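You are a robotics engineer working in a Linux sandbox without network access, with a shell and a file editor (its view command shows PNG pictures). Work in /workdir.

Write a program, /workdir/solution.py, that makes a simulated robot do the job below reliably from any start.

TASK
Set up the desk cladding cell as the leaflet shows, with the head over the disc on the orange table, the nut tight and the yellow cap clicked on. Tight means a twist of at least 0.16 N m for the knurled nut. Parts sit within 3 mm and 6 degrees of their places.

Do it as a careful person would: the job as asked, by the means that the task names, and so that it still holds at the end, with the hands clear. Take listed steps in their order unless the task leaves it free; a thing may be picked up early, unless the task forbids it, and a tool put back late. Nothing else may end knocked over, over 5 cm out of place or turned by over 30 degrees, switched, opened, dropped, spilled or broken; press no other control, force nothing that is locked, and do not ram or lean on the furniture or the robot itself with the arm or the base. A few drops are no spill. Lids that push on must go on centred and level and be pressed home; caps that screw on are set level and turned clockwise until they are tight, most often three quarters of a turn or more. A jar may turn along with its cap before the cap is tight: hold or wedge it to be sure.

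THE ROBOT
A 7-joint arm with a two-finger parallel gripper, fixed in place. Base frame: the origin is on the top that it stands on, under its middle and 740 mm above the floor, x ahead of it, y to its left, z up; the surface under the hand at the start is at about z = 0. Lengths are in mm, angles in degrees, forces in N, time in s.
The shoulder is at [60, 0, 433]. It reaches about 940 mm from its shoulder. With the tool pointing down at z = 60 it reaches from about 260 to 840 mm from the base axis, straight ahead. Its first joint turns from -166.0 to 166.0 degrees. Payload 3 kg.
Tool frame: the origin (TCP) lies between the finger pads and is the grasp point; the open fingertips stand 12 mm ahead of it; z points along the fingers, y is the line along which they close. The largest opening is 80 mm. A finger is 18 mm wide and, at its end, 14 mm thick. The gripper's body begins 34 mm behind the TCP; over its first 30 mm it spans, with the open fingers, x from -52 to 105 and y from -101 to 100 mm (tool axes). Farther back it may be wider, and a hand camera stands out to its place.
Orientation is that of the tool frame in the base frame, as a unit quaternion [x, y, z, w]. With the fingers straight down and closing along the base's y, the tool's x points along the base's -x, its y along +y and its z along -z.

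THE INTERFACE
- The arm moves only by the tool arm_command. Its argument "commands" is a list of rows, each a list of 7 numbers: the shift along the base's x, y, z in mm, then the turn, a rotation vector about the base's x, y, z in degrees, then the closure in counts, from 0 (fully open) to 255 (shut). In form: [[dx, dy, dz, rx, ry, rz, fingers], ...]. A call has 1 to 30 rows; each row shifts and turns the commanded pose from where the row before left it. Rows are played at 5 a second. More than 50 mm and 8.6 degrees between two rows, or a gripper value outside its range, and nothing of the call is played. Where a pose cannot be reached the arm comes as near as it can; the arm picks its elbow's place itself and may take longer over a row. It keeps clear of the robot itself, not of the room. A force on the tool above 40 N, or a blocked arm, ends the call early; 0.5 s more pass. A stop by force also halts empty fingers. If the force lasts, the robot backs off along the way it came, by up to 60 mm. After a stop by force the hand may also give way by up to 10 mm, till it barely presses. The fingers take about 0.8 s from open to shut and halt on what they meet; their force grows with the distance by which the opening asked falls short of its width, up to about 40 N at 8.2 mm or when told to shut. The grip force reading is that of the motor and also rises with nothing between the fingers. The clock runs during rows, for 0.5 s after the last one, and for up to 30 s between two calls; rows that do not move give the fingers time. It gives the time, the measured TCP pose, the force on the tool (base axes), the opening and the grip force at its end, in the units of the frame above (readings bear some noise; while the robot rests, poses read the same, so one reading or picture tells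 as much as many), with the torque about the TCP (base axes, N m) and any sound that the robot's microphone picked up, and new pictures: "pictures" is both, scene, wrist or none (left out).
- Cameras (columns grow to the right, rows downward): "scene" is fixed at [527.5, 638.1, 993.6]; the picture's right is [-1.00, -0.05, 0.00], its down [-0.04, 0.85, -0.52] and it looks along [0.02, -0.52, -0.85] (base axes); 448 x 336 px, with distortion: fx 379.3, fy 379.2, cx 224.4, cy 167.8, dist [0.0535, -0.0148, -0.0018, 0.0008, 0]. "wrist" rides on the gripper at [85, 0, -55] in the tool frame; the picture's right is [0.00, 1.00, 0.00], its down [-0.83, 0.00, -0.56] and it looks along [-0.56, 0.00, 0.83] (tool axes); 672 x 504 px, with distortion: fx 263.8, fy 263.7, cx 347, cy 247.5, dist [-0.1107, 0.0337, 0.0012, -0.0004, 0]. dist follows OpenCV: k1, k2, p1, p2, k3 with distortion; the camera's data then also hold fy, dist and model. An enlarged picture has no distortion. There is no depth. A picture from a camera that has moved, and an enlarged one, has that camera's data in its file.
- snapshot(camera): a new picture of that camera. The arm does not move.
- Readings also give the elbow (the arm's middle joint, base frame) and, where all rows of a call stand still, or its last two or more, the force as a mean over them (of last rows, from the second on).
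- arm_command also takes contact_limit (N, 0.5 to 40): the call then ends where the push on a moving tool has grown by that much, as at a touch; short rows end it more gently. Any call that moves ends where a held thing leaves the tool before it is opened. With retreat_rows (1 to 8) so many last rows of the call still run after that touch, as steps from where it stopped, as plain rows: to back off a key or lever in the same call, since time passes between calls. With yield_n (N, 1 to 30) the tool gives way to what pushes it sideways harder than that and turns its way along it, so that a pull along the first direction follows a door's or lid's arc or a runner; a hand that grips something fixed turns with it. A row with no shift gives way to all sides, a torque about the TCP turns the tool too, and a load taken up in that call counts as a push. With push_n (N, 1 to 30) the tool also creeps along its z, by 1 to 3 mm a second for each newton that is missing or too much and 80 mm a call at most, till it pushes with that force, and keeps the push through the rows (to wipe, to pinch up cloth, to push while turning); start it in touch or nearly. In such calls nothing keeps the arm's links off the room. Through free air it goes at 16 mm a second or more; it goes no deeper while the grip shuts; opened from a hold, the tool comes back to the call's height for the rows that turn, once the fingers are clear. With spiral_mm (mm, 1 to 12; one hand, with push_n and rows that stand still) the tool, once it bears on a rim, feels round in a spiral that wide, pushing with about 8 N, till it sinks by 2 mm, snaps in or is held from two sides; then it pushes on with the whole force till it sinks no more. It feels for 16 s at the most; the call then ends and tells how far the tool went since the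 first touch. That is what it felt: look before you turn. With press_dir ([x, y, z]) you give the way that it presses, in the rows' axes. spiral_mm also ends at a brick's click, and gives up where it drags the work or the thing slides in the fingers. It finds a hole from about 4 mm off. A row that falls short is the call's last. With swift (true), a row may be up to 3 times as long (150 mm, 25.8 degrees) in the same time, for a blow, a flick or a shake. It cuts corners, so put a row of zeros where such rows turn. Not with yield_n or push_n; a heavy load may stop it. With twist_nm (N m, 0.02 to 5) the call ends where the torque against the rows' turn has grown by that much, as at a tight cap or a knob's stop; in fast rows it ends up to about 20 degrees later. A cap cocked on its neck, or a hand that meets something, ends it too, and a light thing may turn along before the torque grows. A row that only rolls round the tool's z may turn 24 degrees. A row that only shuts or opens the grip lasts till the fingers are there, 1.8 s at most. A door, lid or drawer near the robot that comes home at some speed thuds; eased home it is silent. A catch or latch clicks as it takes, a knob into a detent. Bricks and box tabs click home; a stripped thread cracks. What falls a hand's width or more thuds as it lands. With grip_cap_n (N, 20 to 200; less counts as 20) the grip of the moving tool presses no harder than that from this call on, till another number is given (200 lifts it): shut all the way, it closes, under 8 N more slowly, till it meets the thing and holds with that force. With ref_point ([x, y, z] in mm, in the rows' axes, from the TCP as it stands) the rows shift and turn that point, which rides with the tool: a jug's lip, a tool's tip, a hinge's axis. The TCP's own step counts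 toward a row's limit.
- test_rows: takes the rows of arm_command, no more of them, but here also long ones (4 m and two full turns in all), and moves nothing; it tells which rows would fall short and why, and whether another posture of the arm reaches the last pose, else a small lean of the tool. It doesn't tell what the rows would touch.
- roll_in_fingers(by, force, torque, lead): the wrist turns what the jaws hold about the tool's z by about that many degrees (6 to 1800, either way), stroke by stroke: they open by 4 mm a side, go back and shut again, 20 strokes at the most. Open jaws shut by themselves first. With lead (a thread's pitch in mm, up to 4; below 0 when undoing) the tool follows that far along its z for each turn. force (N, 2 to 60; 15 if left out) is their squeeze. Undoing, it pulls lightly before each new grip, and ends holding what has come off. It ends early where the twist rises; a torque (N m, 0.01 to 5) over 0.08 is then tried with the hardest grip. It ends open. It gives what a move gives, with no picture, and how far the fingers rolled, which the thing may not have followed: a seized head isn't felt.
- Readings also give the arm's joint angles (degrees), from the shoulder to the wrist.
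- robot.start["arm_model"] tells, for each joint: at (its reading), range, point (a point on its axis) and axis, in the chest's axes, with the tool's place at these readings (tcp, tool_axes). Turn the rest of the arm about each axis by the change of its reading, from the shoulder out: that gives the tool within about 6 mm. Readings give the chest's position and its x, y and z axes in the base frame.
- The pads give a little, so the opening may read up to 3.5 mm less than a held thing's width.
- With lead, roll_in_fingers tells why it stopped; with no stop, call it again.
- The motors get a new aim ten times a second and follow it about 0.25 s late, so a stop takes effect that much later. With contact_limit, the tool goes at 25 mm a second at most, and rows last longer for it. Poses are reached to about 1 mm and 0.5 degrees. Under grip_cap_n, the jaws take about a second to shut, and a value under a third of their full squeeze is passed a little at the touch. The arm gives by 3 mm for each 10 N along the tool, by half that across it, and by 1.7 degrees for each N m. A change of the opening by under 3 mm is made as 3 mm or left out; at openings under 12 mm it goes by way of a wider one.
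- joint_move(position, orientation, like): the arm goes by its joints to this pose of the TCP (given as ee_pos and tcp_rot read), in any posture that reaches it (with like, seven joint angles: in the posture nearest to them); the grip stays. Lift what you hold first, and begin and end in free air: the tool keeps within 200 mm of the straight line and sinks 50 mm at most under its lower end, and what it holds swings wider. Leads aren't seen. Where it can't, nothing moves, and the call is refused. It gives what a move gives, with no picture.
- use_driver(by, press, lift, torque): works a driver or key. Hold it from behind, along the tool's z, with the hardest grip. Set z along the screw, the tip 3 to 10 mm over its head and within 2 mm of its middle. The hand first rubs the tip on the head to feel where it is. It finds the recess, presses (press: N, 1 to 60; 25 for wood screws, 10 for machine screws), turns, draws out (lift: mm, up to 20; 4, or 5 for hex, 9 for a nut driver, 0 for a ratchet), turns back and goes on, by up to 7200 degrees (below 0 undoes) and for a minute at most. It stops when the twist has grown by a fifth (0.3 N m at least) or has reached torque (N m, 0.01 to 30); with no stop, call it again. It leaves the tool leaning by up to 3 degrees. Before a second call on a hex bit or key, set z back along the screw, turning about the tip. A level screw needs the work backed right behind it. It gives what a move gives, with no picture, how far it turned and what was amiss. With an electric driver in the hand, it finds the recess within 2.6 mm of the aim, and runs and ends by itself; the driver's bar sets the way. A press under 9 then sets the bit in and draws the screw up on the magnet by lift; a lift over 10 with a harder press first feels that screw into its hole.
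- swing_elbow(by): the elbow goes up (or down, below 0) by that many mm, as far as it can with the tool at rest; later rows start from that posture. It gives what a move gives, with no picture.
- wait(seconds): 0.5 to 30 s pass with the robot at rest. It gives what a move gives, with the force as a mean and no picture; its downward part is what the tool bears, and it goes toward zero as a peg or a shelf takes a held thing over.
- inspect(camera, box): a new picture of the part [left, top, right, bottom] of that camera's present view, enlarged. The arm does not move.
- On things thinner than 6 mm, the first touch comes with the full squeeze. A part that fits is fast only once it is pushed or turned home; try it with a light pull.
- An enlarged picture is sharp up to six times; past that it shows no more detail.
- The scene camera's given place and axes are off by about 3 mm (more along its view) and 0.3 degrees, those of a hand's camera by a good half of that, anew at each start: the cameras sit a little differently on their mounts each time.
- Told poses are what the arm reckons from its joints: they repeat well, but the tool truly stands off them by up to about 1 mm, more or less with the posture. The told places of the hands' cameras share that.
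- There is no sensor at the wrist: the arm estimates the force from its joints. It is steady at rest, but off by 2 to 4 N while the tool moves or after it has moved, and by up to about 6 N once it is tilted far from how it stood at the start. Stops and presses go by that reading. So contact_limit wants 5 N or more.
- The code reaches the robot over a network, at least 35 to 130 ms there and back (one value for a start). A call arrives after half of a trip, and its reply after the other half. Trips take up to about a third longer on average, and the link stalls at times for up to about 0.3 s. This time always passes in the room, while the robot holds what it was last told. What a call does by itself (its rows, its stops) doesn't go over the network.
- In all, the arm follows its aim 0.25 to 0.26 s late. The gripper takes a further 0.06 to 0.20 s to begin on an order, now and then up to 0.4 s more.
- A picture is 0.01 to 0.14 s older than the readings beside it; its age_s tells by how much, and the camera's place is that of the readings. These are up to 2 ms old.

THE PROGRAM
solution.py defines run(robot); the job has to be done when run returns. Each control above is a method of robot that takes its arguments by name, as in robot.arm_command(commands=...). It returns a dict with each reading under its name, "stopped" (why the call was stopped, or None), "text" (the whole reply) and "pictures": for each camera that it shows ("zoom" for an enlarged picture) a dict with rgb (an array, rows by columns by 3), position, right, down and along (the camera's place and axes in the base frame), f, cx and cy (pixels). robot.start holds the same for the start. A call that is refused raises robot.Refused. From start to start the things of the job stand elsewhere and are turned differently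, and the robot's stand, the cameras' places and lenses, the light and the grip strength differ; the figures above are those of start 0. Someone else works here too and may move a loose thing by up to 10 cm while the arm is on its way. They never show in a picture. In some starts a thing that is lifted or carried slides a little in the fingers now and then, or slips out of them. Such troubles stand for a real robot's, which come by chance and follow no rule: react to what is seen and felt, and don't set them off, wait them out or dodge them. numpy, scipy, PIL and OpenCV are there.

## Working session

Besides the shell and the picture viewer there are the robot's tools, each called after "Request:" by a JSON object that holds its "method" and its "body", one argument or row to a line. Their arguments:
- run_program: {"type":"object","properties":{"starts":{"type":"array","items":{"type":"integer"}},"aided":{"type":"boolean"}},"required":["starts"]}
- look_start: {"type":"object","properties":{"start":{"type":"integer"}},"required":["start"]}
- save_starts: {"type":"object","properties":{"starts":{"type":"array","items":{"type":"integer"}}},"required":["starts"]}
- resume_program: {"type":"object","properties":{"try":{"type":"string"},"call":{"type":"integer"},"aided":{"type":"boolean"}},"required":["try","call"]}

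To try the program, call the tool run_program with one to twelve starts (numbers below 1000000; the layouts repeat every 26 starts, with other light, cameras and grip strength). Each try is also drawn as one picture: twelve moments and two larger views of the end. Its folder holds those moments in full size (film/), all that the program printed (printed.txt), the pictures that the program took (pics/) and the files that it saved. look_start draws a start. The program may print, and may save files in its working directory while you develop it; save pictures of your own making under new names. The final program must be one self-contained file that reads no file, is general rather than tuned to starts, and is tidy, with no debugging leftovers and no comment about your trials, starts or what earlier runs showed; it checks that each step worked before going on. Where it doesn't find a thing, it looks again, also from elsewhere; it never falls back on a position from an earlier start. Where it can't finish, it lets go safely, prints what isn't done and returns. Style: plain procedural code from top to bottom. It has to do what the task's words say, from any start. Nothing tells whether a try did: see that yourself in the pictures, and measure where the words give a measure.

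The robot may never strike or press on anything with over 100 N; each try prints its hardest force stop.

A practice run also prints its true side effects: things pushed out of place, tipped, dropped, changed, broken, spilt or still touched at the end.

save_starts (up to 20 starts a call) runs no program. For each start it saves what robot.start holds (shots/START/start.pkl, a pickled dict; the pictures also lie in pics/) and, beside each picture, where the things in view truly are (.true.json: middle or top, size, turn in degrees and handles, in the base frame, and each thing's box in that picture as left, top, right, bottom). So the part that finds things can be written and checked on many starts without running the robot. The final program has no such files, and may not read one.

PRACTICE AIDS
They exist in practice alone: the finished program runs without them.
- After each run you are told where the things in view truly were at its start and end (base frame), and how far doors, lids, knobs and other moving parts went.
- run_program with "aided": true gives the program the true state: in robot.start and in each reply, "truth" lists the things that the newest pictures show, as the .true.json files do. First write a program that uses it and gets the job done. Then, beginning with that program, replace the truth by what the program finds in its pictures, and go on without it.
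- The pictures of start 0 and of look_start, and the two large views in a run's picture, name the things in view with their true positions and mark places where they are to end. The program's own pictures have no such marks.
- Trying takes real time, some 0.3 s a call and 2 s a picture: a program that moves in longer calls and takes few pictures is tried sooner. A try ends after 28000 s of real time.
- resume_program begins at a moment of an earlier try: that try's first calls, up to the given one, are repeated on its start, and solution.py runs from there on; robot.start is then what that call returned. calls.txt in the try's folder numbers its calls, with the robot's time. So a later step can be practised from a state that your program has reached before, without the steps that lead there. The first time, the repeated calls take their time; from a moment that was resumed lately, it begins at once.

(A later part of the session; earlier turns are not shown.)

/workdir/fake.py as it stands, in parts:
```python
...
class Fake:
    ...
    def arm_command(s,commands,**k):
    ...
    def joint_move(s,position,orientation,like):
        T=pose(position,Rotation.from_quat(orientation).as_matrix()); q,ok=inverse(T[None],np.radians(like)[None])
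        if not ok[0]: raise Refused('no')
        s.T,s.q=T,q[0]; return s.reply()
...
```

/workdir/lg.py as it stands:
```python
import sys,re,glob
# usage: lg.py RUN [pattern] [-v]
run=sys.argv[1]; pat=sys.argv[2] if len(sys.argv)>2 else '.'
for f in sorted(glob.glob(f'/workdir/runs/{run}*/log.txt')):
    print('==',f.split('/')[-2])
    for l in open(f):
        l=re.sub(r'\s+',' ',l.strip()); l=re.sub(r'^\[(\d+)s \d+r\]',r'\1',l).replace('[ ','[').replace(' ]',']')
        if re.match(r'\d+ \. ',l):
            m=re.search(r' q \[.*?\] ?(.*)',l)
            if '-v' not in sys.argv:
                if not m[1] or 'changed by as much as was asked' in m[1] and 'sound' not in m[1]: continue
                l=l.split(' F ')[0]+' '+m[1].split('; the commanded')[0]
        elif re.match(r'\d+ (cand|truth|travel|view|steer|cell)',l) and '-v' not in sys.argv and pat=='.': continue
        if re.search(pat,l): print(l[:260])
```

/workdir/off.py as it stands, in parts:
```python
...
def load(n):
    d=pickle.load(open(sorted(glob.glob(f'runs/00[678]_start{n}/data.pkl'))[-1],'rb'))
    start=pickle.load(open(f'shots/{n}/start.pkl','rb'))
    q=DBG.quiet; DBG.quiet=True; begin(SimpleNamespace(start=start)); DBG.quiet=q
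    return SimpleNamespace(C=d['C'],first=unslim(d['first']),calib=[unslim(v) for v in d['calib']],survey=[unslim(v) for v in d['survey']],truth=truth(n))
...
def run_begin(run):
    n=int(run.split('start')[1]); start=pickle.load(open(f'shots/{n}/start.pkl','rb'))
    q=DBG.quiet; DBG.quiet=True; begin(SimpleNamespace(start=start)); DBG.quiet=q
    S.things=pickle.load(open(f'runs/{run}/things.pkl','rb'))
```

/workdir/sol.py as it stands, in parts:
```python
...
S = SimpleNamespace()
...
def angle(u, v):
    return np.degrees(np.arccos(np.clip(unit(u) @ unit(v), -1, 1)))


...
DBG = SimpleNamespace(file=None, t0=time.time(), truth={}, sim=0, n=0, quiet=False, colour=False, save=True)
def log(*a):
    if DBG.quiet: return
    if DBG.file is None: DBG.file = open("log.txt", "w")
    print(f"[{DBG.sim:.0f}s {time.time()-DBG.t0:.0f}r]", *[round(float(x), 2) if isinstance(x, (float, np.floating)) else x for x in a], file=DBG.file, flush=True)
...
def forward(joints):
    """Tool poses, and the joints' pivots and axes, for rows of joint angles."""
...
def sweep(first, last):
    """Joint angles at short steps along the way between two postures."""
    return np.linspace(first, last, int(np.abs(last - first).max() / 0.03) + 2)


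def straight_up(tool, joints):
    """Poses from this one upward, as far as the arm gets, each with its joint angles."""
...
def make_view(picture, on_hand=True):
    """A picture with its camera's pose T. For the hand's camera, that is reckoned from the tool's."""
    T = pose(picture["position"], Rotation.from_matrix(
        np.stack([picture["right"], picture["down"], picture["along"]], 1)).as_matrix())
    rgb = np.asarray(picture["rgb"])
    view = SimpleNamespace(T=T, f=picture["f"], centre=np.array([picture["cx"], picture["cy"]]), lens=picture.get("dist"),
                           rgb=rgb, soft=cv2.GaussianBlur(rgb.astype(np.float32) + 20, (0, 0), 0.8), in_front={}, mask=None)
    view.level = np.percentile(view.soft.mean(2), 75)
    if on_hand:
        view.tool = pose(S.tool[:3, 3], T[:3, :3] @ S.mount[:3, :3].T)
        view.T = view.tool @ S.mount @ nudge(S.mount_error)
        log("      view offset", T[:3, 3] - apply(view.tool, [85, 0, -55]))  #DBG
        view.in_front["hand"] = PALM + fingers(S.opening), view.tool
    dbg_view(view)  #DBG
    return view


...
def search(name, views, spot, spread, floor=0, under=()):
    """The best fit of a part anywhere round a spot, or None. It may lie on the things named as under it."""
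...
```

```bash
cd /workdir; python3 lg.py 012_start1/ -v 2>/dev/null | head -0; python3 lg.py 012_start1 '.' -v | awk '/== 012_start19/{exit} {print}' | awk '/plan lens/{f=1} f' | grep -v 'view\|travel' | cut -c1-190 | head -75
```

```text
431 plan lens to body final cost 0.14 0.0 0.14 grip [0. 0. 27.] leans [0, 0] askew [0, 0] drop 0.0
434 . [287.4, 288.5, 243.0] F [-1.2, -1.5, 0.3] op 47.6 0.0 q [49 -8 2 161 4 29 -132]
436 . [381.1, 530.1, 213.8] F [-1.2, -1.4, -0.2] op 47.6 0.0 q [55 30 4 111 0 40 -94]
439 . [378.8, 694.9, 100.2] F [0.6, -0.7, -0.5] op 47.6 0.0 q [66 67 -1 61 1 52 -59]
439 part lens share 0.77 0.78 moved [0.83 -0.36 -0.15] [-0.04 -0.11 -0.]
441 . [380.6, 694.6, 59.7] F [0.1, -0.8, 1.1] op 47.6 0.2 q [66 73 0 56 1 51 -59]
441 part lens share 0.74 0.72 moved [0.09 -0.01 0.07] [0.05 0.02 -0.02]
443 . [380.0, 694.3, 29.9] F [0.1, -0.1, 1.7] op 47.6 0.1 q [65 79 0 50 1 51 -59]
444 . [380.0, 694.4, 30.1] F [0.4, 0.0, 1.7] op 34.7 38.3 q [65 78 0 50 1 51 -59]
444 grip lens 36 34.7 [0.4 0. 1.7]
446 . [379.8, 694.1, 70.2] F [-0.3, -1.1, -2.0] op 34.7 38.0 q [65 72 0 57 0 51 -58]
446 truth lens barrel [380.0, 694.0, 62.0] yaw -89.0 tilt 0
448 . [389.8, 540.9, 229.3] F [0.8, -1.3, -2.3] op 34.7 37.8 q [55 30 4 109 -3 42 -91]
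448 truth lens barrel [390.0, 541.0, 221.0] yaw -62.0 tilt 0
448 posture off [-3. 0. 4. -0. -3. 0. 2.]
450 . [286.7, 288.9, 271.5] F [-0.8, 0.0, -1.6] op 34.7 37.9 q [51 -14 1 162 0 32 -128]
450 truth lens barrel [287.0, 289.0, 264.0] yaw -33.0 tilt 0
450 held lens share 0.59 1 moved [-0.18 -0.02 -0.16] [0.02 -0.64 0.]
450 host body share 0.73 moved [0.19 0.18 -0.06] [-0.05 0.14 -0.]
452 . [287.9, 289.0, 233.6] F [0.4, -0.8, 0.2] op 34.7 38.1 q [50 -6 1 162 0 24 -128]
452 truth lens barrel [288.0, 289.0, 225.0] yaw -33.0 tilt 0
452 held lens share 0.6 15 moved [1.57 -0.01 -0.04] [0.02 -8.53 0.]
452 TROUBLE the lens has slid in the fingers
455 . [287.6, 288.6, 314.0] F [0.3, 0.7, -2.8] op 34.7 37.9 q [51 -21 1 160 1 41 -128]
455 truth lens barrel [288.0, 289.0, 306.0] yaw -33.0 tilt 0
455 plan lens to body final cost 2.71 0.0 2.71 grip [2.34 0.02 26.67] leans [9, 9] askew [0, 0] drop 0.0
460 . [289.5, 291.3, 271.3] F [0.1, -0.2, -0.5] op 34.7 38.3 q [48 -9 3 154 2 44 4]
460 truth lens barrel [289.0, 290.0, 263.0] yaw -168.0 tilt 10
460 held lens share 0.58 1 moved [-0.02 -0.04 0.11] [0.01 -0.76 0.]
460 host body share 0.69 moved [-0.67 -0.65 0.04] [0.23 -1.11 0.01]
462 . [289.0, 290.7, 233.4] F [-0.7, -0.1, 0.1] op 34.7 38.2 q [48 -3 4 155 2 38 4]
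462 truth lens barrel [288.0, 290.0, 225.0] yaw -168.0 tilt 10
462 held lens share 0.59 1 moved [0.32 -0.03 -0.2] [0. 0.17 0.]
462 host body share 0.7 moved [0.25 0.06 -0.01] [0.42 -1.28 0.01]
463 . [288.5, 290.7, 229.3] F [-1.2, -1.6, 0.2] op 34.7 37.7 q [48 -2 4 155 2 37 4]
463 truth lens barrel [288.0, 290.0, 221.0] yaw -168.0 tilt 10
464 . [289.2, 291.1, 226.2] F [-1.5, -0.4, -0.9] op 34.7 38.2 q [48 -2 4 155 2 36 4]
464 truth lens barrel [288.0, 290.0, 218.0] yaw -168.0 tilt 10
465 . [288.8, 290.2, 223.5] F [-1.1, -0.1, 0.5] op 34.7 37.8 q [48 -1 4 155 2 36 4]
465 truth lens barrel [288.0, 289.0, 215.0] yaw -168.0 tilt 10
465 steer [0.23 0.24 0.26] [0.29 -0.73 0.]
467 . [289.3, 291.3, 215.5] F [-0.8, 0.1, 2.6] op 34.7 38.1 q [48 0 4 155 2 34 4] stopped in row 9: the force on the tool changed by as much as was asked; the commanded pose now lies on the 
467 truth lens barrel [288.0, 290.0, 207.0] yaw -168.0 tilt 10
467 short [0.33 0.89 4.24] [-0.8 0.1 2.6]
468 . [288.6, 290.3, 215.4] F [-0.2, 0.1, 0.8] op 46.9 0.0 q [48 0 4 155 2 34 4]
468 truth lens barrel [286.0, 288.0, 204.0] yaw -168.0 tilt 1
470 . [289.1, 289.7, 274.9] F [0.2, -1.2, -0.7] op 46.9 0.0 q [48 -10 4 154 2 45 4]
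470 part lens share 0.78 0.79 moved [-1.41 -0.31 -0.01] [0.06 -1.07 0.04]
470 seated lens 1.22 1.07
470 plan cap to lens final cost 1.4 0.0 1.4 grip [0. 0. 11.5] leans [0, 1] askew [0, 0] drop 0.0
472 . [289.2, 289.9, 275.2] F [0.5, -0.6, -0.8] op 29.9 0.0 q [48 -10 4 154 2 45 4]
475 . [329.4, 470.9, 217.2] F [0.1, -1.2, 1.5] op 29.9 0.1 q [56 20 4 125 0 40 -49]
477 . [304.1, 620.5, 84.8] F [-0.6, -1.9, 0.8] op 29.9 0.0 q [69 51 -1 95 0 34 -106]
477 part cap share 0.94 0.96 moved [0.95 -0.16 -0.26] [0.11 0.64 -0.]
479 . [305.2, 620.0, 44.4] F [-0.2, -1.6, 1.7] op 29.9 0.1 q [68 57 0 92 0 31 -107]
479 part cap share 0.94 0.94 moved [-0.12 -0.14 -0.1] [0.05 0.22 0.]
481 . [304.4, 619.5, 13.8] F [-0.1, -0.5, 1.7] op 29.9 0.1 q [68 61 1 89 0 30 -107]
482 . [304.4, 619.4, 13.8] F [-0.1, -0.5, 1.9] op 18.0 38.3 q [68 61 1 89 0 30 -107]
482 grip cap 19 18.0 [-0.1 -0.5 1.9]
484 . [304.6, 619.7, 54.5] F [-0.8, 0.8, -0.9] op 18.0 38.0 q [68 55 0 93 1 32 -108]
484 truth yellow dust cap [305.0, 620.0, 48.0] yaw -91.0 tilt 0
485 . [304.8, 619.5, 99.4] F [-0.6, 0.7, 0.5] op 18.0 37.8 q [70 49 -1 96 3 34 -109]
485 truth yellow dust cap [305.0, 619.0, 93.0] yaw -91.0 tilt 0
486 . [329.3, 477.2, 238.7] F [0.0, 1.2, -1.3] op 18.0 38.4 q [61 17 0 128 0 35 -118]
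486 truth yellow dust cap [330.0, 477.0, 233.0] yaw -88.0 tilt 1
488 . [284.9, 288.2, 289.7] F [0.9, 1.3, 0.4] op 18.0 37.8 q [52 -18 0 162 -1 35 -127]
488 truth yellow dust cap [285.0, 288.0, 284.0] yaw -86.0 tilt 2
488 held cap share 0.86 1 moved [-0.61 -0.03 0.47] [-0.03 -0.14 -0.]
488 host lens share 0.73 moved [-0.09 0.26 0.05] [-0.2 -0.18 -0.02]
490 . [285.2, 288.6, 252.5] F [-0.9, 0.1, 1.4] op 18.0 37.8 q [52 -11 0 162 0 28 -128]
490 truth yellow dust cap [285.0, 288.0, 246.0] yaw -86.0 tilt 1
490 held cap share 0.83 1 moved [-0. 0.02 0.03] [-0.01 -0.03 -0.]
490 host lens share 0.71 moved [0.34 -0.08 0.08] [-0.12 -1.04 -0.]
491 . [285.2, 288.7, 248.4] F [-0.4, -0.1, 0.9] op 18.0 38.0 q [52 -10 0 162 0 27 -128]
491 truth yellow dust cap [286.0, 289.0, 242.0] yaw -86.0 tilt 1Traceback (most recent call last):
  File "/workdir/lg.py", line 14, in <module>
    if re.search(pat,l): print(l[:260])
                         ~~~~~^^^^^^^^^
BrokenPipeError: [Errno 32] Broken pipe
```

```bash
cd /workdir; cat > lg.py <<'EOF'
import sys,re,glob,signal
signal.signal(signal.SIGPIPE,signal.SIG_DFL)
# usage: lg.py RUN[/] [pattern] [-v] [t0:t1]
args=[a for a in sys.argv[1:] if a!='-v' and not re.fullmatch(r'\d+:\d+',a)]
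span=[tuple(map(int,a.split(':'))) for a in sys.argv[1:] if re.fullmatch(r'\d+:\d+',a)] or [(0,1e9)]
run=args[0]; pat=args[1] if len(args)>1 else '.'
for f in sorted(glob.glob(f'/workdir/runs/{run}/log.txt') or glob.glob(f'/workdir/runs/{run}*/log.txt')):
    print('==',f.split('/')[-2])
    for l in open(f):
        l=re.sub(r'\s+',' ',l.strip()); l=re.sub(r'^\[(\d+)s \d+r\]',r'\1',l).replace('[ ','[').replace(' ]',']')
        m=re.match(r'\d+',l)
        if not m or not span[0][0]<=int(m[0])<=span[0][1] or 'view offset' in l: continue
        l=l.replace('the force on the tool changed by as much as was asked','TOUCH').split('; the commanded')[0].replace(', ',' ')
        if re.match(r'\d+ \. ',l):
            m=re.search(r' q \[.*?\] ?(.*)',l)
            if '-v' not in sys.argv:
                if not m[1] or 'TOUCH' in m[1] and 'heard' not in m[1]: continue
                l=l.split(' F ')[0]+' '+m[1]
        elif re.match(r'\d+ (cand|truth|travel|view|steer|cell)',l) and '-v' not in sys.argv and pat=='.': continue
        if re.search(pat,l): print(l[:200])
EOF
python3 lg.py 012_start1 -v 491:540 | grep -v 'view\|travel' | head -42; python3 lg.py 012_start0 'heard|cap' -v 440:520 | tail -12;  python3 lg.py 012_start5 'heard' ; python3 lg.py 012_start3 'heard'; python3 lg.py 012_start19 'heard'
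```

```text
== 012_start1
491 . [285.2 288.7 248.4] F [-0.4 -0.1 0.9] op 18.0 38.0 q [52 -10 0 162 0 27 -128]
491 truth yellow dust cap [286.0 289.0 242.0] yaw -86.0 tilt 1
492 . [285.1 287.9 245.3] F [-0.4 0.1 -1.1] op 18.0 38.4 q [52 -9 0 163 0 26 -128]
492 truth yellow dust cap [285.0 288.0 239.0] yaw -86.0 tilt 1
493 . [284.9 287.8 243.2] F [-0.8 0.6 0.4] op 18.0 38.3 q [52 -9 0 163 0 26 -128]
493 truth yellow dust cap [285.0 288.0 237.0] yaw -86.0 tilt 1
493 steer [0.48 0.16 0.02] [0.37 -0.54 0.]
495 . [285.3 288.4 233.5] F [-0.9 -0.6 2.6] op 18.0 37.9 q [52 -7 0 163 0 24 -128]
495 truth yellow dust cap [286.0 288.0 227.0] yaw -86.0 tilt 1
495 short [-0.08 0.44 -1.22] [-0.9 -0.6 2.6]
497 . [285.4 288.9 231.0] F [-7.7 -3.1 26.2] op 18.4 37.6 q [52 -6 0 163 -1 23 -128] heard: snap
497 truth powder nozzle [289.0 288.0 110.0] yaw 72.0 tilt 2
497 truth yellow dust cap [286.0 289.0 225.0] yaw -86.0 tilt 1
500 . [285.5 289.1 231.8] F [0.4 0.4 0.3] op 30.3 0.0 q [52 -6 0 163 -1 23 -128]
501 . [285.2 287.3 280.9] F [-0.4 -0.4 -1.0] op 30.3 0.0 q [52 -16 0 162 0 34 -128]
501 TROUBLE the arm stopped 10 mm short: None
502 . [285.2 287.1 330.4] F [1.2 -0.7 -1.3] op 30.3 0.1 q [52 -23 0 159 0 44 -128]
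502 plan cap to lens final cost 3.5 1.36 1.34 grip [0. 0. 15.] leans [0 0] askew [0 0] drop 0.0
505 . [285.3 287.2 330.3] F [1.3 -0.6 -1.4] op 30.3 0.2 q [52 -23 0 159 0 44 -128]
506 . [285.2 289.6 304.5] F [-1.6 -0.2 1.5] op 30.3 0.0 q [52 -19 0 160 0 39 -128]
506 part cap share 0.84 0.85 moved [0.49 0.12 1.37] [-0.24 -0.35 -0.01]
508 . [285.1 289.7 265.9] F [-0.2 -0.3 0.3] op 30.3 0.0 q [52 -13 0 162 0 30 -128]
508 part cap share 0.85 0.86 moved [0.19 0.02 0.41] [-0.05 -0.15 -0.]
510 . [285.4 289.8 236.2] F [-0.1 -0.4 2.3] op 30.3 0.0 q [52 -7 0 162 -2 24 -126]
511 . [285.5 289.8 236.1] F [0.4 -0.8 1.9] op 18.0 38.3 q [52 -7 0 163 -2 24 -126]
511 grip cap 19 18.0 [0.4 -0.8 1.9]
512 . [285.2 289.1 276.0] F [0.8 -1.8 -2.4] op 18.0 37.9 q [52 -15 0 162 -1 32 -127]
512 truth lens barrel [286.0 289.0 244.0] yaw -168.0 tilt 1
512 truth yellow dust cap [286.0 289.0 266.0] yaw -86.0 tilt 1
513 . [284.4 288.5 294.1] F [-1.3 -1.7 -1.6] op 18.0 38.2 q [52 -18 0 161 0 37 -128]
513 truth lens barrel [285.0 288.0 262.0] yaw -168.0 tilt 1
513 truth yellow dust cap [285.0 288.0 284.0] yaw -86.0 tilt 1
513 held cap share 0.83 1 moved [-0.12 -0.01 0.29] [-0.05 0.02 -0.]
513 host lens share 0.19 moved [-1.47 -0.41 -0.04] [-0.23 0.16 -0.]
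516 . [284.3 288.2 256.5] F [-0.3 0.1 0.2] op 18.0 37.8 q [52 -11 0 162 0 29 -128]
516 truth lens barrel [285.0 288.0 225.0] yaw -168.0 tilt 1
516 truth yellow dust cap [285.0 288.0 247.0] yaw -86.0 tilt 1
516 held cap share 0.8 1 moved [-0.08 0.02 0.07] [-0.04 0.01 -0.]
516 host lens share 0.28 moved [-1.63 -0.49 -0.23] [-0.46 0.1 -0.01]
516 . [284.9 288.9 252.7] F [-0.1 -1.3 0.6] op 18.0 37.9 q [52 -10 0 162 0 28 -128]
516 truth lens barrel [285.0 289.0 221.0] yaw -168.0 tilt 1
494 truth yellow dust cap [477.0 71.0 330.0] yaw -11.0 tilt 1
495 truth yellow dust cap [477.0 72.0 284.0] yaw -12.0 tilt 1
495 held cap share 0.84 1 moved [-0.33 -0.07 0.04] [-0.02 -0.07 -0.]
498 truth yellow dust cap [477.0 72.0 247.0] yaw -12.0 tilt 1
498 held cap share 0.88 1 moved [-0. 0.01 0.01] [0. 0.06 -0.]
499 truth yellow dust cap [477.0 72.0 243.0] yaw -12.0 tilt 1
500 truth yellow dust cap [477.0 72.0 239.0] yaw -12.0 tilt 1
500 truth yellow dust cap [477.0 72.0 237.0] yaw -12.0 tilt 1
503 truth yellow dust cap [477.0 72.0 227.0] yaw -12.0 tilt 1
505 . [479.0 71.5 232.3] F [-1.4 0.1 4.7] op 18.2 40.0 q [9 2 0 152 -1 26 -19] heard: snap stopped in row 9: TOUCH
509 part cap share 0.89 0.91 moved [-0.41 -0.16 0.42] [-0.7 -1.16 0.01]
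509 seated cap 0.61 1.36
== 012_start5
584 . [288.4 289.5 234.1] heard: snap stopped in row 9: TOUCH
== 012_start3
527 . [440.0 -236.9 232.1] heard: snap
== 012_start19
484 . [287.4 189.7 231.6] heard: snap
```

```bash
cd /workdir; python3 lg.py 012_start7 -v 60:110 | grep -v 'view' | head -22;  python3 lg.py 012_start5 'plan|TROUBLE|held nozzle|short|seated|truth powder|posture|climb' 0:470 | head -70
```

```text
== 012_start7
62 . [511.7 288.2 159.9] F [-1.4 1.2 -3.1] op 54.9 40.8 q [33 26 -1 129 0 25 78]
62 truth workpiece disc [512.0 288.0 148.0] yaw -10.0 tilt 2
63 . [512.0 288.2 114.4] F [-2.5 0.2 -3.3] op 54.9 41.2 q [33 33 -1 127 0 20 78]
63 truth workpiece disc [512.0 288.0 103.0] yaw -10.0 tilt 2
63 held disc share 0.7 1 moved [-0.38 0.04 -0.05] [-0.13 -0.44 -0.]
63 host cell share 0.77 moved [0.12 -0.07 0.04] [0. 0.06 -0.01]
65 . [511.7 288.2 77.2] F [-2.2 2.4 -2.6] op 54.9 40.9 q [32 38 0 125 1 16 77]
65 truth workpiece disc [512.0 288.0 66.0] yaw -10.0 tilt 1
65 held disc share 0.7 1 moved [0.05 0.01 -0.04] [-0.11 -0. -0.]
65 host cell share 0.8 moved [0.11 0.05 -0.04] [0.02 0.04 0.01]
66 . [511.6 288.3 73.0] F [-3.3 0.1 -3.2] op 54.9 40.8 q [32 39 0 125 1 16 77]
66 truth workpiece disc [512.0 288.0 62.0] yaw -10.0 tilt 1
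67 . [512.2 287.4 69.8] F [-1.9 0.7 -3.2] op 54.9 40.6 q [32 40 0 125 1 16 77]
67 truth workpiece disc [512.0 287.0 58.0] yaw -10.0 tilt 1
68 . [512.0 288.7 67.3] F [-2.4 0.5 -4.6] op 54.9 40.5 q [33 40 0 124 1 16 77]
68 truth workpiece disc [512.0 289.0 56.0] yaw -10.0 tilt 1
68 steer [-0.2 -0.84 -0.13] [-0.16 0.02 0.]
70 . [511.9 287.3 59.1] F [-0.4 -0.7 -1.9] op 54.9 41.1 q [32 41 0 124 1 15 77] stopped in row 8: TOUCH
70 truth workpiece disc [512.0 288.0 47.0] yaw -10.0 tilt 1
70 short [0.09 -0.6 0.43] [-0.4 -0.7 -1.9]
72 . [511.9 287.3 59.1] F [-1.1 -0.3 -0.3] op 66.8 0.1 q [32 41 0 124 1 15 77]
== 012_start5
21 posture off [-10. 0. 10. -0. -1. -0. 1.]
27 posture off [-7. -0. 7. 0. -0. -0. 0.]
29 plan disc to cell final cost 0.98 0.23 0.25 grip [0. 0. 20.5] leans [10 10] askew [0 0] drop 0.0
74 short [-0.45 -0.19 -0.52] [0.4 -0.6 -0.2]
77 seated disc 1.08 0.2
77 plan block to cell final cost 0.59 0.01 0.58 grip [0. 0. 18.] leans [0 0] askew [0 0] drop 0.0
77 plan nozzle to holder final cost 7.47 3.04 4.44 grip [0. 0. 85.] leans [41 60] askew [0 0] drop 2.69
94 truth powder nozzle [303.0 426.0 69.0] yaw 82.0 tilt 101
95 truth powder nozzle [303.0 426.0 113.0] yaw 82.0 tilt 101
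95 TROUBLE the arm can't go there: it found no way there; nothing moved
97 truth powder nozzle [303.0 426.0 193.0] yaw 82.0 tilt 101
97 plan nozzle to holder final cost 6.92 0.0 6.92 grip [0.3 0. 85.15] leans [162 60] askew [0 0] drop 2.54
97 TROUBLE the arm can't go there: it found no way there; nothing moved
103 truth powder nozzle [303.0 427.0 273.0] yaw 82.0 tilt 101
103 plan nozzle to None stopover cost 8.02 0.0 0.48 grip [0.3 0. 85.15] leans [162 17] askew [0 0] drop 0.0
108 truth powder nozzle [207.0 513.0 166.0] yaw 137.0 tilt 88
110 truth powder nozzle [71.0 579.0 65.0] yaw -167.0 tilt 77
110 held nozzle share 0.65 1 moved [0.79 -0.09 -0.47] [-0.01 -0.07 0.02]
112 truth powder nozzle [70.0 580.0 27.0] yaw -167.0 tilt 77
112 held nozzle share 0.63 1 moved [-0.32 0.03 0.21] [0. 0.01 -0.01]
113 truth powder nozzle [70.0 580.0 23.0] yaw -167.0 tilt 77
114 truth powder nozzle [70.0 580.0 20.0] yaw -167.0 tilt 77
114 truth powder nozzle [70.0 580.0 17.0] yaw -167.0 tilt 77
116 truth powder nozzle [70.0 580.0 14.0] yaw -167.0 tilt 77
116 short [-0.1 0.46 -1.39] [1.1 1.5 -1.]
119 plan nozzle to holder final cost 3.54 1.51 2.03 grip [0. 0. 85.] leans [38 40] askew [0 0] drop 3.08
131 truth powder nozzle [70.0 580.0 53.0] yaw -168.0 tilt 78
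134 truth powder nozzle [246.0 586.0 109.0] yaw -68.0 tilt 50
136 truth powder nozzle [408.0 562.0 183.0] yaw -30.0 tilt 6
136 held nozzle share 0.59 1 moved [-1.86 0.04 2.45] [-0.07 -5.34 0.05]
136 TROUBLE the nozzle has slid in the fingers
138 truth powder nozzle [408.0 562.0 262.0] yaw -30.0 tilt 6
138 plan nozzle to holder final cost 4.12 0.0 4.12 grip [0.86 0.02 85.43] leans [113 35] askew [0 0] drop 2.53
145 truth powder nozzle [411.0 563.0 184.0] yaw -15.0 tilt 0
145 held nozzle share 0.63 1 moved [0.08 0.06 -0.29] [-0.02 -0.7 0.01]
148 truth powder nozzle [410.0 563.0 145.0] yaw -15.0 tilt 1
148 held nozzle share 0.65 1 moved [-0. -0. -0.03] [-0.02 -0.15 0.02]
149 truth powder nozzle [410.0 563.0 140.0] yaw -15.0 tilt 1
150 truth powder nozzle [410.0 563.0 137.0] yaw -15.0 tilt 1
150 truth powder nozzle [410.0 564.0 135.0] yaw -15.0 tilt 1
157 truth powder nozzle [410.0 564.0 89.0] yaw -15.0 tilt 0
161 truth powder nozzle [410.0 563.0 61.0] yaw -15.0 tilt 1
161 short [0. -0.04 -0.31] [0.6 0.8 0.4]
163 truth powder nozzle [410.0 563.0 59.0] yaw -15.0 tilt 0
164 seated nozzle 1.08 0.41
164 plan block to cell final cost 0.58 0.01 0.58 grip [0. 0. 18.] leans [0 0] askew [0 0] drop 0.0
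179 climbing
182 posture off [-7. 0. 7. -0. 1. 0. -1.]
192 short [-0.01 -0. 5.9] [0.5 -0.2 -4.7]
194 short [-0.31 0.3 -0.5] [0.5 0. -1.5]
197 seated block 0.58 0.48
197 plan collar to cell final cost 0.64 0.0 0.64 grip [0. 0. 19.] leans [0 0] askew [0 0] drop 6.4
201 climbing
203 posture off [4. 0. -4. -0. 0. 0. -0.]
236 short [-0.7 0.13 -1.84] [-1.8 -0.2 1.2]
238 seated collar 2.41 0.41
238 plan arm to cell final cost 0.01 0.01 0.0 grip [0. 10. 13.] leans [0 0] askew [0 0] drop 0.0
275 short [-0.16 0.67 18.71] [0.5 -0.2 -2.6]
280 short [-0.84 0.63 -1.32] [1.2 0.5 -2.]
283 seated arm 1.72 1.84
283 plan nut to cell final cost 0.0 0.0 0.0 grip [0. 0. 11.5] leans [0 0] askew [0 0] drop 0.0
311 short [0.08 0.31 6.48] [-1.3 2.3 1.4]
314 short [-0.89 1.19 -0.52] [-0.2 0.9 0.4]
470 seated nut 1.18 0.17
470 plan nozzle to arm final cost 0.17 0.01 0.16 grip [0. 0. 85.] leans [0 2] askew [0 2] drop 0.0
```

```bash
cd /workdir; python3 lg.py 012_start7 -v 73:112 | grep -v 'view\|truth' | head -24;  python3 lg.py 012_start5 -v 93:104 | grep -v 'view\|truth'; grep -n -B1 -A3 'joint_move' runs/012_start7/calls.txt | sed -n '60,64p' | cut -c1-200; tail -3 runs/012_start7/calls.txt | cut -c1-300
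```

```text
== 012_start7
73 . [511.7 287.2 119.0] F [-1.3 2.5 0.5] op 66.8 0.0 q [33 32 0 128 1 20 76]
73 part disc share 0.91 0.93 moved [-0.57 -0.2 0.05] [-0.15 -0.05 -0.]
73 seated disc 0.6 0.16
73 plan block to cell final cost 1.57 1.31 0.25 grip [0. 0. 18.] leans [10 10] askew [0 0] drop 0.0
75 . [512.0 287.3 119.0] F [-1.7 2.3 0.5] op 54.9 0.0 q [33 32 0 128 1 20 76]
75 travel 0 0 to [284.75 50.42 90.88] q [2. 21. -6. 167. -67. 2. 41.]
76 . [442.1 120.2 91.0] F [-0.7 1.6 0.7] op 54.9 0.1 q [18 26 -3 147 -32 11 58]
78 . [284.6 50.5 91.1] F [-2.1 0.3 -0.1] op 54.9 0.1 q [3 21 -6 167 -68 2 42]
78 part block share 0.84 0.85 moved [0.68 0.75 -0.95] [0.24 -0.13 -0.22]
80 . [285.6 51.9 49.5] F [-0.8 0.3 -1.2] op 54.9 0.1 q [29 38 -28 159 -77 -14 58]
80 part block share 0.85 0.87 moved [0.06 0.04 0.08] [0.03 -0.06 -0.01]
82 . [285.7 51.2 20.0] F [-0.6 1.5 1.0] op 54.9 0.1 q [36 48 -30 156 -66 -22 53]
84 . [286.0 51.6 20.0] F [1.2 2.1 -0.3] op 43.9 41.1 q [37 48 -31 157 -65 -23 53]
84 grip block 44 43.9 [1.2 2.1 -0.3]
86 . [285.7 51.8 59.5] F [-0.8 2.3 -5.7] op 43.9 40.6 q [23 34 -24 159 -83 -10 62]
86 travel 0 4 to [591.92 288.76 114.94] q [34. 41. -4. 108. -10. 36. -51.]
86 TROUBLE the arm can't go there: it found no way there; nothing moved
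90 . [285.5 50.9 139.6] F [-3.5 0.5 -6.2] op 43.9 40.6 q [59 33 -56 154 -122 -29 106]
90 plan block to cell final cost 2.76 0.0 2.76 grip [0. 0.66 17.99] leans [10 10] askew [0 0] drop 0.0
90 travel 0 0 to [591.92 288.76 114.94] q [34. 41. -4. 108. -10. 36. -51.]
90 TROUBLE the arm can't go there: it found no way there; nothing moved
92 . [283.9 50.1 184.6] F [0.0 2.4 -4.6] op 43.9 40.8 q [70 27 -68 154 -135 -33 119] out of reach approached as far as the arm can: row 4 (row 4: joint 6 7 at its end (1 is at the shoulder); short by 
92 plan block to None stopover cost 4.24 0.0 0.24 grip [0. 0.66 17.99] leans [10 10] askew [0 0] drop 0.0
== 012_start5
93 . [346.6 429.2 19.5] F [0.0 0.0 1.5] op 40.5 40.4 q [41 56 7 100 25 59 24]
93 grip nozzle 41.8 40.5 [0. 0. 1.5]
94 . [346.4 428.9 59.9] F [0.4 -0.7 -2.2] op 40.5 40.0 q [40 50 8 104 25 61 25]
94 travel 1 0 to [411.26 560.73 226.92] q [46. 36. 1. 107. 83. 56. -136.]
95 . [346.0 428.8 104.5] F [-0.3 -0.1 -2.7] op 40.5 40.1 q [40 44 8 107 25 64 26]
95 TROUBLE the arm can't go there: it found no way there; nothing moved
97 . [346.0 428.6 184.2] F [0.1 0.8 -2.6] op 40.5 40.5 q [39 34 9 110 25 70 29]
97 plan nozzle to holder final cost 6.92 0.0 6.92 grip [0.3 0. 85.15] leans [162 60] askew [0 0] drop 2.54
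97 travel 0 0 to [411.26 560.73 226.92] q [46. 36. 1. 107. 83. 56. -136.]
97 TROUBLE the arm can't go there: it found no way there; nothing moved
103 . [346.0 429.3 264.4] F [0.9 -0.3 -4.1] op 40.5 40.1 q [38 25 9 110 24 78 32]
103 plan nozzle to None stopover cost 8.02 0.0 0.48 grip [0.3 0. 85.15] leans [162 17] askew [0 0] drop 0.0
103 travel 0 0 to [70.12 622.44 75.47] q [89. 53. -0. 90. -0. 54. -1.]
87 200.7 s joint_move
88 202.6 s joint_move
89 204.3 s joint_move
```

```bash
cd /workdir; awk '$2>=83 && $2<=93' runs/012_start7/calls.txt; head -3 runs/012_start7/calls.txt; awk '$2>=93 && $2<=104' runs/012_start5/calls.txt; python3 lg.py 012_start7 'view [0-9]' 75:90; cat > t13.py <<'EOF'
from off import *
run_begin('012_start7'); DBG.quiet=True
d=pickle.load(open(f'runs/012_start7/view020.pkl','rb')); S.things=d['things']
q0=np.radians([23,34,-24,159,-83,-10,62]); q1=np.radians([34,41,-4,108,-10,36,-51])
T=forward(q1[None])[0][0]; way=straight_up(T,q1)
p=sweep(q0,way[4][1]); P=forward(p)[0]
for k in range(0,len(p),6): print(P[k,:3,3].round(),np.degrees(p[k]).round(),round(angle(P[k,:3,2],-Z)))
EOF
python3 t13.py
```

```text
54 84.4 s arm_command
55 86.5 s arm_command
56 89.7 s arm_command
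57 91.5 s arm_command
1 1.7 s joint_move
2 1.8 s snapshot
3 8.6 s joint_move
57 94.2 s arm_command
58 95.3 s joint_move
59 97.2 s arm_command
60 102.6 s arm_command
== 012_start7
78 view 19
80 view 20
[284.  49.  60.] [ 23.  34. -24. 159. -83. -10.  62.] 10
[340.  49.  58.] [ 24.  33. -22. 155. -76.  -4.  52.] 9
[393.  54.  63.] [ 25.  32. -20. 150. -70.   1.  42.] 12
[442.  64.  75.] [ 26.  31. -19. 146. -63.   7.  31.] 16
[486.  77.  93.] [ 27.  30. -17. 141. -57.  13.  21.] 19
[523.  95. 114.] [ 28.  28. -15. 137. -50.  18.  11.] 21
[553. 117. 139.] [ 29.  27. -13. 133. -44.  24.   1.] 23
[576. 142. 166.] [ 30.  26. -11. 128. -37.  30. -10.] 23
[592. 172. 194.] [ 31.  25. -10. 124. -31.  35. -20.] 21
[600. 205. 224.] [ 32.  24.  -8. 119. -24.  41. -30.] 19
[602. 241. 255.] [ 33.  23.  -6. 115. -18.  47. -40.] 15
[597. 280. 287.] [ 34.  22.  -4. 111. -11.  52. -51.] 11
```

```bash
cd /workdir; cp solution.py tmp/keep.py; cat > solution.py <<'EOF'
import numpy as np
from scipy.spatial.transform import Rotation
def run(robot):
    r=robot.start; q=np.array(r['joint angles']); p=np.array(r['ee_pos']); o=r['tcp_rot']
    print(p,q.round())
    def jm(tag,pos,ori,like):
        try:
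            kw={} if like is None else dict(like=list(map(float,like)))
            a=robot.joint_move(position=list(map(float,pos)),orientation=list(ori),**kw); print(tag,'ok',a['ee_pos'],np.round(a['joint angles']),a['time'],a['stopped']); return a
        except robot.Refused as e: print(tag,'REFUSED',e)
    if p[0]<300:
        jm('same',p,o,q)
        jm('up10',p+[0,0,10],o,q)
        jm('out40',p+[40,0,0],o,q)
        jm('out100up',p+[100,0,40],o,q)
        jm('out200up',p+[200,0,100],o,None)
        jm('back',p,o,q)
        jm('low',p+[150,0,-20],o,q)
        jm('lower',p+[150,0,-32],o,q)
    else:
        from scipy.spatial.transform import Rotation as R
        jm('up',p+[0,0,100],o,q)
        print(r.keys())
EOF
echo
```

```text
(no output)
```

Request:
{"method": "resume_program", "body": {
  "try": "012_start7",
  "call": 55
}}

```text
start 7: the program ran to its end; ended at 98 s after 8 calls; force stops 0; side effects: cell die is still touched; picture: runs/013_start7/film.png
truly, at the start (base frame, mm): workpiece disc middle [395.0, 307.0, 9.0], turned -160.0 degrees; small die block middle [285.0, 51.0, 12.0], turned -67.0 degrees; height collar middle [271.0, 240.0, 11.0], turned 69.0 degrees; head arm middle [39.0, 431.0, 11.0], turned -105.0 degrees; powder nozzle middle [120.0, 273.0, 43.0], turned -131.0 degrees; head body middle [406.0, 138.0, 24.0], turned 43.0 degrees; lens barrel middle [370.0, 467.0, 22.0], turned 67.0 degrees; green screen panel middle [833.0, 325.0, 69.0], turned 90.0 degrees; green screen panel middle [889.0, 325.0, 69.0], turned 90.0 degrees; green screen panel middle [777.0, 325.0, 69.0], turned 90.0 degrees; gold spatter guard middle [721.0, 325.0, 32.0], turned 90.0 degrees; knurled nut middle [195.0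, 307.0, 8.0], turned -24.0 degrees; yellow dust cap middle [144.0, 438.0, 8.0], turned 173.0 degrees
truly, at the end (base frame, mm): workpiece disc middle [512.0, 288.0, 47.0], turned -10.0 degrees; small die block middle [435.0, 51.0, 19.0], turned -68.0 degrees; height collar middle [271.0, 240.0, 11.0], turned 69.0 degrees; head arm middle [39.0, 431.0, 11.0], turned -105.0 degrees; powder nozzle middle [120.0, 273.0, 43.0], turned -131.0 degrees; head body middle [406.0, 138.0, 24.0], turned 43.0 degrees; lens barrel middle [370.0, 467.0, 22.0], turned 67.0 degrees; green screen panel middle [833.0, 325.0, 69.0], turned 90.0 degrees; green screen panel middle [889.0, 325.0, 69.0], turned 90.0 degrees; green screen panel middle [777.0, 325.0, 69.0], turned 90.0 degrees; gold spatter guard middle [721.0, 325.0, 32.0], turned 90.0 degrees; knurled nut middle [195.0, 307.0, 8.0], turned -24.0 degrees; yellow dust cap middle [144.0, 438.0, 8.0], turned 173.0 degrees
[285.9  51.9  59.8] [ 23.  34. -24. 159. -83. -10.  62.]
same ok [285.7, 52.3, 60.2] [ 23.  34. -23. 159. -83.  -9.  62.] 87.4 None
up10 ok [285.7, 52.2, 69.6] [ 13.  29. -15. 162. -78.  -4.  54.] 88.5 None
out40 ok [325.7, 52.3, 59.3] [  0.  30.  -3. 158. -65.   3.  41.] 89.7 None
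out100up ok [385.1, 51.8, 99.3] [-21.  23.  20. 156. -45.  16.  21.] 91.2 None
out200up ok [486.0, 51.4, 160.4] [-29.  20.  32. 143. -26.  32.   4.] 93.1 None
back ok [286.5, 52.3, 60.4] [ 20.  33. -21. 160. -79.  -8.  57.] 95.6 None
low ok [435.9, 52.2, 40.1] [-14.  37.  13. 142. -49.  16.  23.] 97.5 None
lower ok [436.4, 51.6, 27.4] [-13.  40.  11. 141. -50.  14.  24.] 98.4 None
```

```bash
cd /workdir; cat >> t13.py <<'EOF'
import json
out=[(P[k,:3,3].round(1).tolist(),Rotation.from_matrix(P[k,:3,:3]).as_quat().round(5).tolist(),np.degrees(p[k]).round(1).tolist()) for k in range(0,len(p),6)]
open('solution.py','w').write('W='+repr(out)+'''
import numpy as np
def run(robot):
    r=robot.start; q=np.array(r['joint angles']); p=np.array(r['ee_pos']); o=r['tcp_rot']
    def jm(tag,pos,ori,like):
        try:
            kw={} if like is None else dict(like=list(map(float,like)))
            a=robot.joint_move(position=list(map(float,pos)),orientation=list(ori),**kw); print(tag,'ok',a['ee_pos'],np.round(a['joint angles']),a['time'],a['stopped']); return a
        except robot.Refused as e: print(tag,'REFUSED',e)
    for k in (3,4,5,6,7,9,11):
        if jm(k,*W[k]) or jm('nolike',*W[k][:2],None): jm(' back',p,o,q)
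''')
EOF
python3 t13.py >/dev/null
```

```text
(no output)
```

Request:
{"method": "resume_program", "body": {
  "try": "012_start7",
  "call": 55
}}

```text
start 7: the program ran to its end; ended at 120 s after 17 calls; force stops 0; side effects: cell die is still touched; picture: runs/014_start7/film.png
truly, at the start (base frame, mm): workpiece disc middle [395.0, 307.0, 9.0], turned -160.0 degrees; small die block middle [285.0, 51.0, 12.0], turned -67.0 degrees; height collar middle [271.0, 240.0, 11.0], turned 69.0 degrees; head arm middle [39.0, 431.0, 11.0], turned -105.0 degrees; powder nozzle middle [120.0, 273.0, 43.0], turned -131.0 degrees; head body middle [406.0, 138.0, 24.0], turned 43.0 degrees; lens barrel middle [370.0, 467.0, 22.0], turned 67.0 degrees; green screen panel middle [833.0, 325.0, 69.0], turned 90.0 degrees; green screen panel middle [889.0, 325.0, 69.0], turned 90.0 degrees; green screen panel middle [777.0, 325.0, 69.0], turned 90.0 degrees; gold spatter guard middle [721.0, 325.0, 32.0], turned 90.0 degrees; knurled nut middle [195.0, 307.0, 8.0], turned -24.0 degrees; yellow dust cap middle [144.0, 438.0, 8.0], turned 173.0 degrees
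truly, at the end (base frame, mm): workpiece disc middle [512.0, 288.0, 47.0], turned -10.0 degrees; small die block middle [285.0, 52.0, 52.0], turned -67.0 degrees; height collar middle [271.0, 240.0, 11.0], turned 69.0 degrees; head arm middle [39.0, 431.0, 11.0], turned -105.0 degrees; powder nozzle middle [120.0, 273.0, 43.0], turned -131.0 degrees; head body middle [406.0, 138.0, 24.0], turned 43.0 degrees; lens barrel middle [370.0, 467.0, 22.0], turned 67.0 degrees; green screen panel middle [833.0, 325.0, 69.0], turned 90.0 degrees; green screen panel middle [889.0, 325.0, 69.0], turned 90.0 degrees; green screen panel middle [777.0, 325.0, 69.0], turned 90.0 degrees; gold spatter guard middle [721.0, 325.0, 32.0], turned 90.0 degrees; knurled nut middle [195.0, 307.0, 8.0], turned -24.0 degrees; yellow dust cap middle [144.0, 438.0, 8.0], turned 173.0 degrees
3 ok [441.8, 64.2, 74.7] [ 27.  31. -19. 146. -63.   7.  32.] 88.0 None
 back ok [286.3, 52.4, 60.3] [ 23.  33. -23. 160. -77.  -9.  57.] 89.5 None
4 ok [485.7, 76.6, 92.1] [ 27.  30. -16. 141. -56.  13.  21.] 92.0 None
 back ok [286.8, 51.7, 60.7] [ 21.  33. -22. 160. -78.  -8.  56.] 93.9 None
5 ok [523.2, 94.8, 113.7] [ 28.  28. -15. 137. -51.  18.  11.] 96.0 None
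 back ok [286.6, 52.1, 60.0] [ 22.  33. -23. 160. -78.  -9.  57.] 98.1 None
6 ok [552.8, 116.5, 138.3] [ 28.  27. -12. 132. -45.  24.   1.] 100.5 None
 back ok [286.5, 51.8, 60.0] [ 23.  34. -24. 160. -79. -10.  58.] 102.8 None
7 REFUSED it found no way there; nothing moved
nolike ok [576.1, 142.6, 165.1] [  2.  27.  17. 126. -54.  38.   1.] 105.3 None
 back ok [286.7, 52.4, 60.2] [ 19.  32. -20. 160. -79.  -7.  57.] 107.7 None
9 REFUSED it found no way there; nothing moved
nolike ok [600.3, 204.1, 223.8] [  0.  26.  25. 118. -42.  48. -19.] 110.7 None
 back ok [286.3, 51.7, 59.7] [ 21.  33. -21. 160. -78.  -8.  56.] 113.6 None
11 REFUSED it found no way there; nothing moved
nolike ok [596.7, 279.5, 287.3] [  3.  25.  29. 110. -27.  56. -40.] 117.0 None
 back ok [286.8, 51.8, 60.1] [ 22.  33. -22. 160. -79.  -9.  57.] 120.4 None
```

```bash
cd /workdir; python3 - <<'EOF'
t=open('solution.py').read(); t=t[:t.index('    for k in (3')]+'''    print(p,q.round())
    jm('same',p,o,q); jm('down',p-[0,0,40],o,q); jm('out',p+[80,0,-20],o,q); jm('far',*W[6]); jm('6to11',*W[11]); jm('11to0',*W[0]); jm('to4',*W[4]); jm('to0',*W[0]); jm('0to7',*W[7]); jm('to4',*W[4]); jm('to0',*W[0])
    robot.arm_command(commands=[[0,0,-38,0,0,0,255],[0,0,0,0,0,0,255],[0,0,0,0,0,0,80],[0,0,38,0,0,0,80]])
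    jm('to0',*W[0]); jm('empty 0to7',*W[7]); jm('to4',*W[4]); jm('to0',*W[0]); jm('empty 0to11',*W[11])
'''
open('solution.py','w').write(t)
EOF
```

```text
(no output)
```

Request:
{"method": "resume_program", "body": {
  "try": "012_start7",
  "call": 57
}}

```text
start 7: the program ran to its end; ended at 107 s after 17 calls; force stops 0; side effects: none; picture: runs/015_start7/film.png
truly, at the start (base frame, mm): workpiece disc middle [395.0, 307.0, 9.0], turned -160.0 degrees; small die block middle [285.0, 51.0, 12.0], turned -67.0 degrees; height collar middle [271.0, 240.0, 11.0], turned 69.0 degrees; head arm middle [39.0, 431.0, 11.0], turned -105.0 degrees; powder nozzle middle [120.0, 273.0, 43.0], turned -131.0 degrees; head body middle [406.0, 138.0, 24.0], turned 43.0 degrees; lens barrel middle [370.0, 467.0, 22.0], turned 67.0 degrees; green screen panel middle [833.0, 325.0, 69.0], turned 90.0 degrees; green screen panel middle [889.0, 325.0, 69.0], turned 90.0 degrees; green screen panel middle [777.0, 325.0, 69.0], turned 90.0 degrees; gold spatter guard middle [721.0, 325.0, 32.0], turned 90.0 degrees; knurled nut middle [195.0, 307.0, 8.0], turned -24.0 degrees; yellow dust cap middle [144.0, 438.0, 8.0], turned 173.0 degrees
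truly, at the end (base frame, mm): workpiece disc middle [512.0, 288.0, 47.0], turned -10.0 degrees; small die block middle [283.0, 49.0, 12.0], turned -67.0 degrees; height collar middle [271.0, 240.0, 11.0], turned 69.0 degrees; head arm middle [39.0, 431.0, 11.0], turned -105.0 degrees; powder nozzle middle [120.0, 273.0, 43.0], turned -131.0 degrees; head body middle [406.0, 138.0, 24.0], turned 43.0 degrees; lens barrel middle [370.0, 467.0, 22.0], turned 67.0 degrees; green screen panel middle [833.0, 325.0, 69.0], turned 90.0 degrees; green screen panel middle [889.0, 325.0, 69.0], turned 90.0 degrees; green screen panel middle [777.0, 325.0, 69.0], turned 90.0 degrees; gold spatter guard middle [721.0, 325.0, 32.0], turned 90.0 degrees; knurled nut middle [195.0, 307.0, 8.0], turned -24.0 degrees; yellow dust cap middle [144.0, 438.0, 8.0], turned 173.0 degrees
[284.2  50.1 184.1] [  70.   28.  -67.  154. -135.  -33.  119.]
same ok [284.1, 50.1, 184.0] [  70.   28.  -67.  154. -135.  -33.  119.] 91.7 None
down ok [284.0, 49.8, 144.3] [  58.   31.  -55.  154. -126.  -28.  109.] 92.9 None
out REFUSED it found no way there; nothing moved
far REFUSED it found no way there; nothing moved
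6to11 REFUSED it found no way there; nothing moved
11to0 REFUSED it found no way there; nothing moved
to4 REFUSED it found no way there; nothing moved
to0 REFUSED it found no way there; nothing moved
0to7 REFUSED it found no way there; nothing moved
to4 REFUSED it found no way there; nothing moved
to0 REFUSED it found no way there; nothing moved
to0 ok [283.7, 48.9, 59.3] [ 23.  34. -24. 159. -82. -10.  61.] 97.6 None
empty 0to7 ok [576.0, 142.8, 165.4] [ 29.  26. -10. 128. -38.  30.  -9.] 100.0 None
to4 ok [485.2, 77.0, 92.7] [ 28.  30. -17. 142. -58.  12.  22.] 101.5 None
to0 ok [284.3, 49.3, 59.8] [ 24.  34. -24. 160. -78. -10.  58.] 103.2 None
empty 0to11 ok [597.0, 280.1, 287.2] [ 32.  22.  -2. 110. -12.  53. -50.] 106.6 None
```

```bash
cd /workdir; cp tmp/keep.py solution.py; python3 lg.py 012_start8 -v 0:700 | awk '/plan nozzle/{f=1} f' | grep -v 'view\|cand' | head -30; python3 lg.py 012_start5 'plan|TROUBLE|held|host|short|seated|part|view' 590:700 | head -36
```

```text
221 plan nozzle to None stopover cost 18.17 1.67 1.75 grip [0. 0. 14.] leans [40 38] askew [0 0] drop 0.0
231 . [583.1 105.8 197.5] F [0.9 0.2 1.7] op 29.9 0.1 q [12 20 -1 131 0 29 56]
231 travel 1 0 to [672.75 44.96 143.85] q [2. 61. 1. 64. 3. 95. 5.]
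232 . [583.1 105.8 242.1] F [-0.4 1.7 2.0] op 29.9 0.0 q [12 14 -1 131 0 34 57]
234 . [673.2 45.3 144.5] F [2.1 1.1 2.2] op 29.9 0.0 q [2 62 1 63 3 95 5]
234 part nozzle share 0.86 0.87 moved [0.61 0.4 1.03] [0.12 -0.01 0.01]
237 . [673.6 45.8 104.6] F [1.2 0.2 1.5] op 29.9 0.0 q [2 67 1 60 3 93 5]
237 part nozzle share 0.85 0.85 moved [-0.08 -0.1 0.03] [-0.01 -0.13 0.]
239 . [673.7 45.8 74.9] F [1.1 0.1 1.5] op 29.9 0.1 q [2 71 1 57 3 92 5]
240 . [673.6 45.8 75.0] F [1.1 -0.2 1.4] op 18.3 40.8 q [2 71 1 57 3 92 5]
240 grip nozzle 18.8 18.3 [1.1 -0.2 1.4]
241 . [673.1 45.4 114.7] F [-0.6 0.3 -2.8] op 18.3 41.4 q [2 65 1 61 3 94 5]
241 truth powder nozzle [671.0 46.0 83.0] yaw -137.0 tilt 180
241 travel 1 1 to [552.41 410.12 88.15] q [20. 54. 14. 92. 33. 50. -130.]
242 . [673.2 45.8 159.2] F [0.4 -0.4 -2.8] op 18.3 40.9 q [2 60 1 64 3 96 6]
242 truth powder nozzle [672.0 47.0 127.0] yaw -137.0 tilt 180
245 . [641.0 248.0 136.7] F [-0.1 -0.9 -2.4] op 17.7 41.3 q [11 54 8 80 18 74 -60]
245 truth powder nozzle [630.0 269.0 112.0] yaw -76.0 tilt 143
247 . [554.1 410.0 134.9] F [-0.3 -1.0 -1.1] op 0.0 31.9 q [19 48 15 95 33 53 -128] stopped: the held thing left the tool
247 truth powder nozzle [435.0 443.0 14.0] yaw -46.0 tilt 79
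247 TROUBLE the nozzle slipped in the fingers
249 . [553.4 410.0 214.1] F [0.8 0.2 -0.7] op 0.0 31.4 q [18 39 16 98 32 58 -124]
249 truth powder nozzle [353.0 478.0 20.0] yaw 3.0 tilt 105
249 travel 0 0 to [507.54 456.43 355.] q [52. 21. -3. 102. -17. 59. -77.]
251 . [508.0 456.6 354.9] F [-1.0 -0.1 0.9] op 0.0 31.9 q [49 21 0 102 -19 60 -76] heard: thud thud thud thud
251 truth powder nozzle [-258.0 943.0 -726.0] yaw -150.0 tilt 77
251 posture off [-3. 0. 4. -0. -2. 1. 1.]
251 check nut 0.0 -2.25
251 check body 0.0 -2.25
251 check lens 0.64 46.35
== 012_start5
601 view 70
601 part panel 1 share 0.53 0.56 moved [-0.41 0.69 -0.14] [-0. 0.09 0.14]
604 view 71
604 part panel 1 share 0.66 0.8 moved [0.25 0.14 -0.45] [-0.11 0.32 -0.03]
618 view 72
618 held panel 1 share 0.62 1 moved [-0.37 -0.01 0.18] [-0.02 -0.02 0.04]
618 host plate share 0.65 moved [0.23 0.56 0.01] [0.02 -0.01 0.14]
621 view 73
621 held panel 1 share 0.66 1 moved [-0.11 -0.08 -0.21] [-0.08 0.28 -0.08]
621 host plate share 0.62 moved [-0.44 -0.12 -0.27] [-0.06 0.09 0.01]
625 short [-0.11 -0.09 12.83] [0.1 -0.6 0.3]
642 short [-0.35 0.34 11.09] [0.2 0.2 6.1]
642 TROUBLE the panel 1 does not go in
644 plan panel 1 to plate final cost 5.74 0.0 2.78 grip [58.99 0.18 121.48] leans [10 10] askew [0 0] drop 0.0
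657 view 74
657 held panel 1 share 0.63 1 moved [-0.3 0.08 -0.1] [0.08 0.12 0.11]
657 host plate share 0.61 moved [-0.01 -0.22 0.28] [0.12 -0.08 -0.01]
659 view 75
659 held panel 1 share 0.63 1 moved [-0.29 -0.09 -0.31] [-0.08 0.07 -0.1]
659 host plate share 0.61 moved [-0.2 0.28 -0.45] [-0.08 -0.04 0.01]
664 short [0.73 0.37 12.26] [0.8 0.8 0.3]
681 short [0.24 1.73 10.45] [-0.5 -2. 7.1]
681 TROUBLE the panel 1 does not go in
683 plan panel 1 to plate final cost 8.23 0.0 5.27 grip [58.15 0.2 121.36] leans [10 10] askew [0 0] drop 0.0
694 view 76
694 held panel 1 share 0.56 1 moved [-0.15 0.06 0.44] [0.05 0.37 0.04]
694 host plate share 0.66 moved [0.37 -0.05 0.25] [-0.04 -0.1 -0.03]
696 view 77
696 held panel 1 share 0.7 1 moved [-0.03 -0.05 0.1] [-0.05 0.53 -0.06]
696 host plate share 0.66 moved [-0.31 -0.17 -0.02] [-0.05 -0.01 0.02]
```

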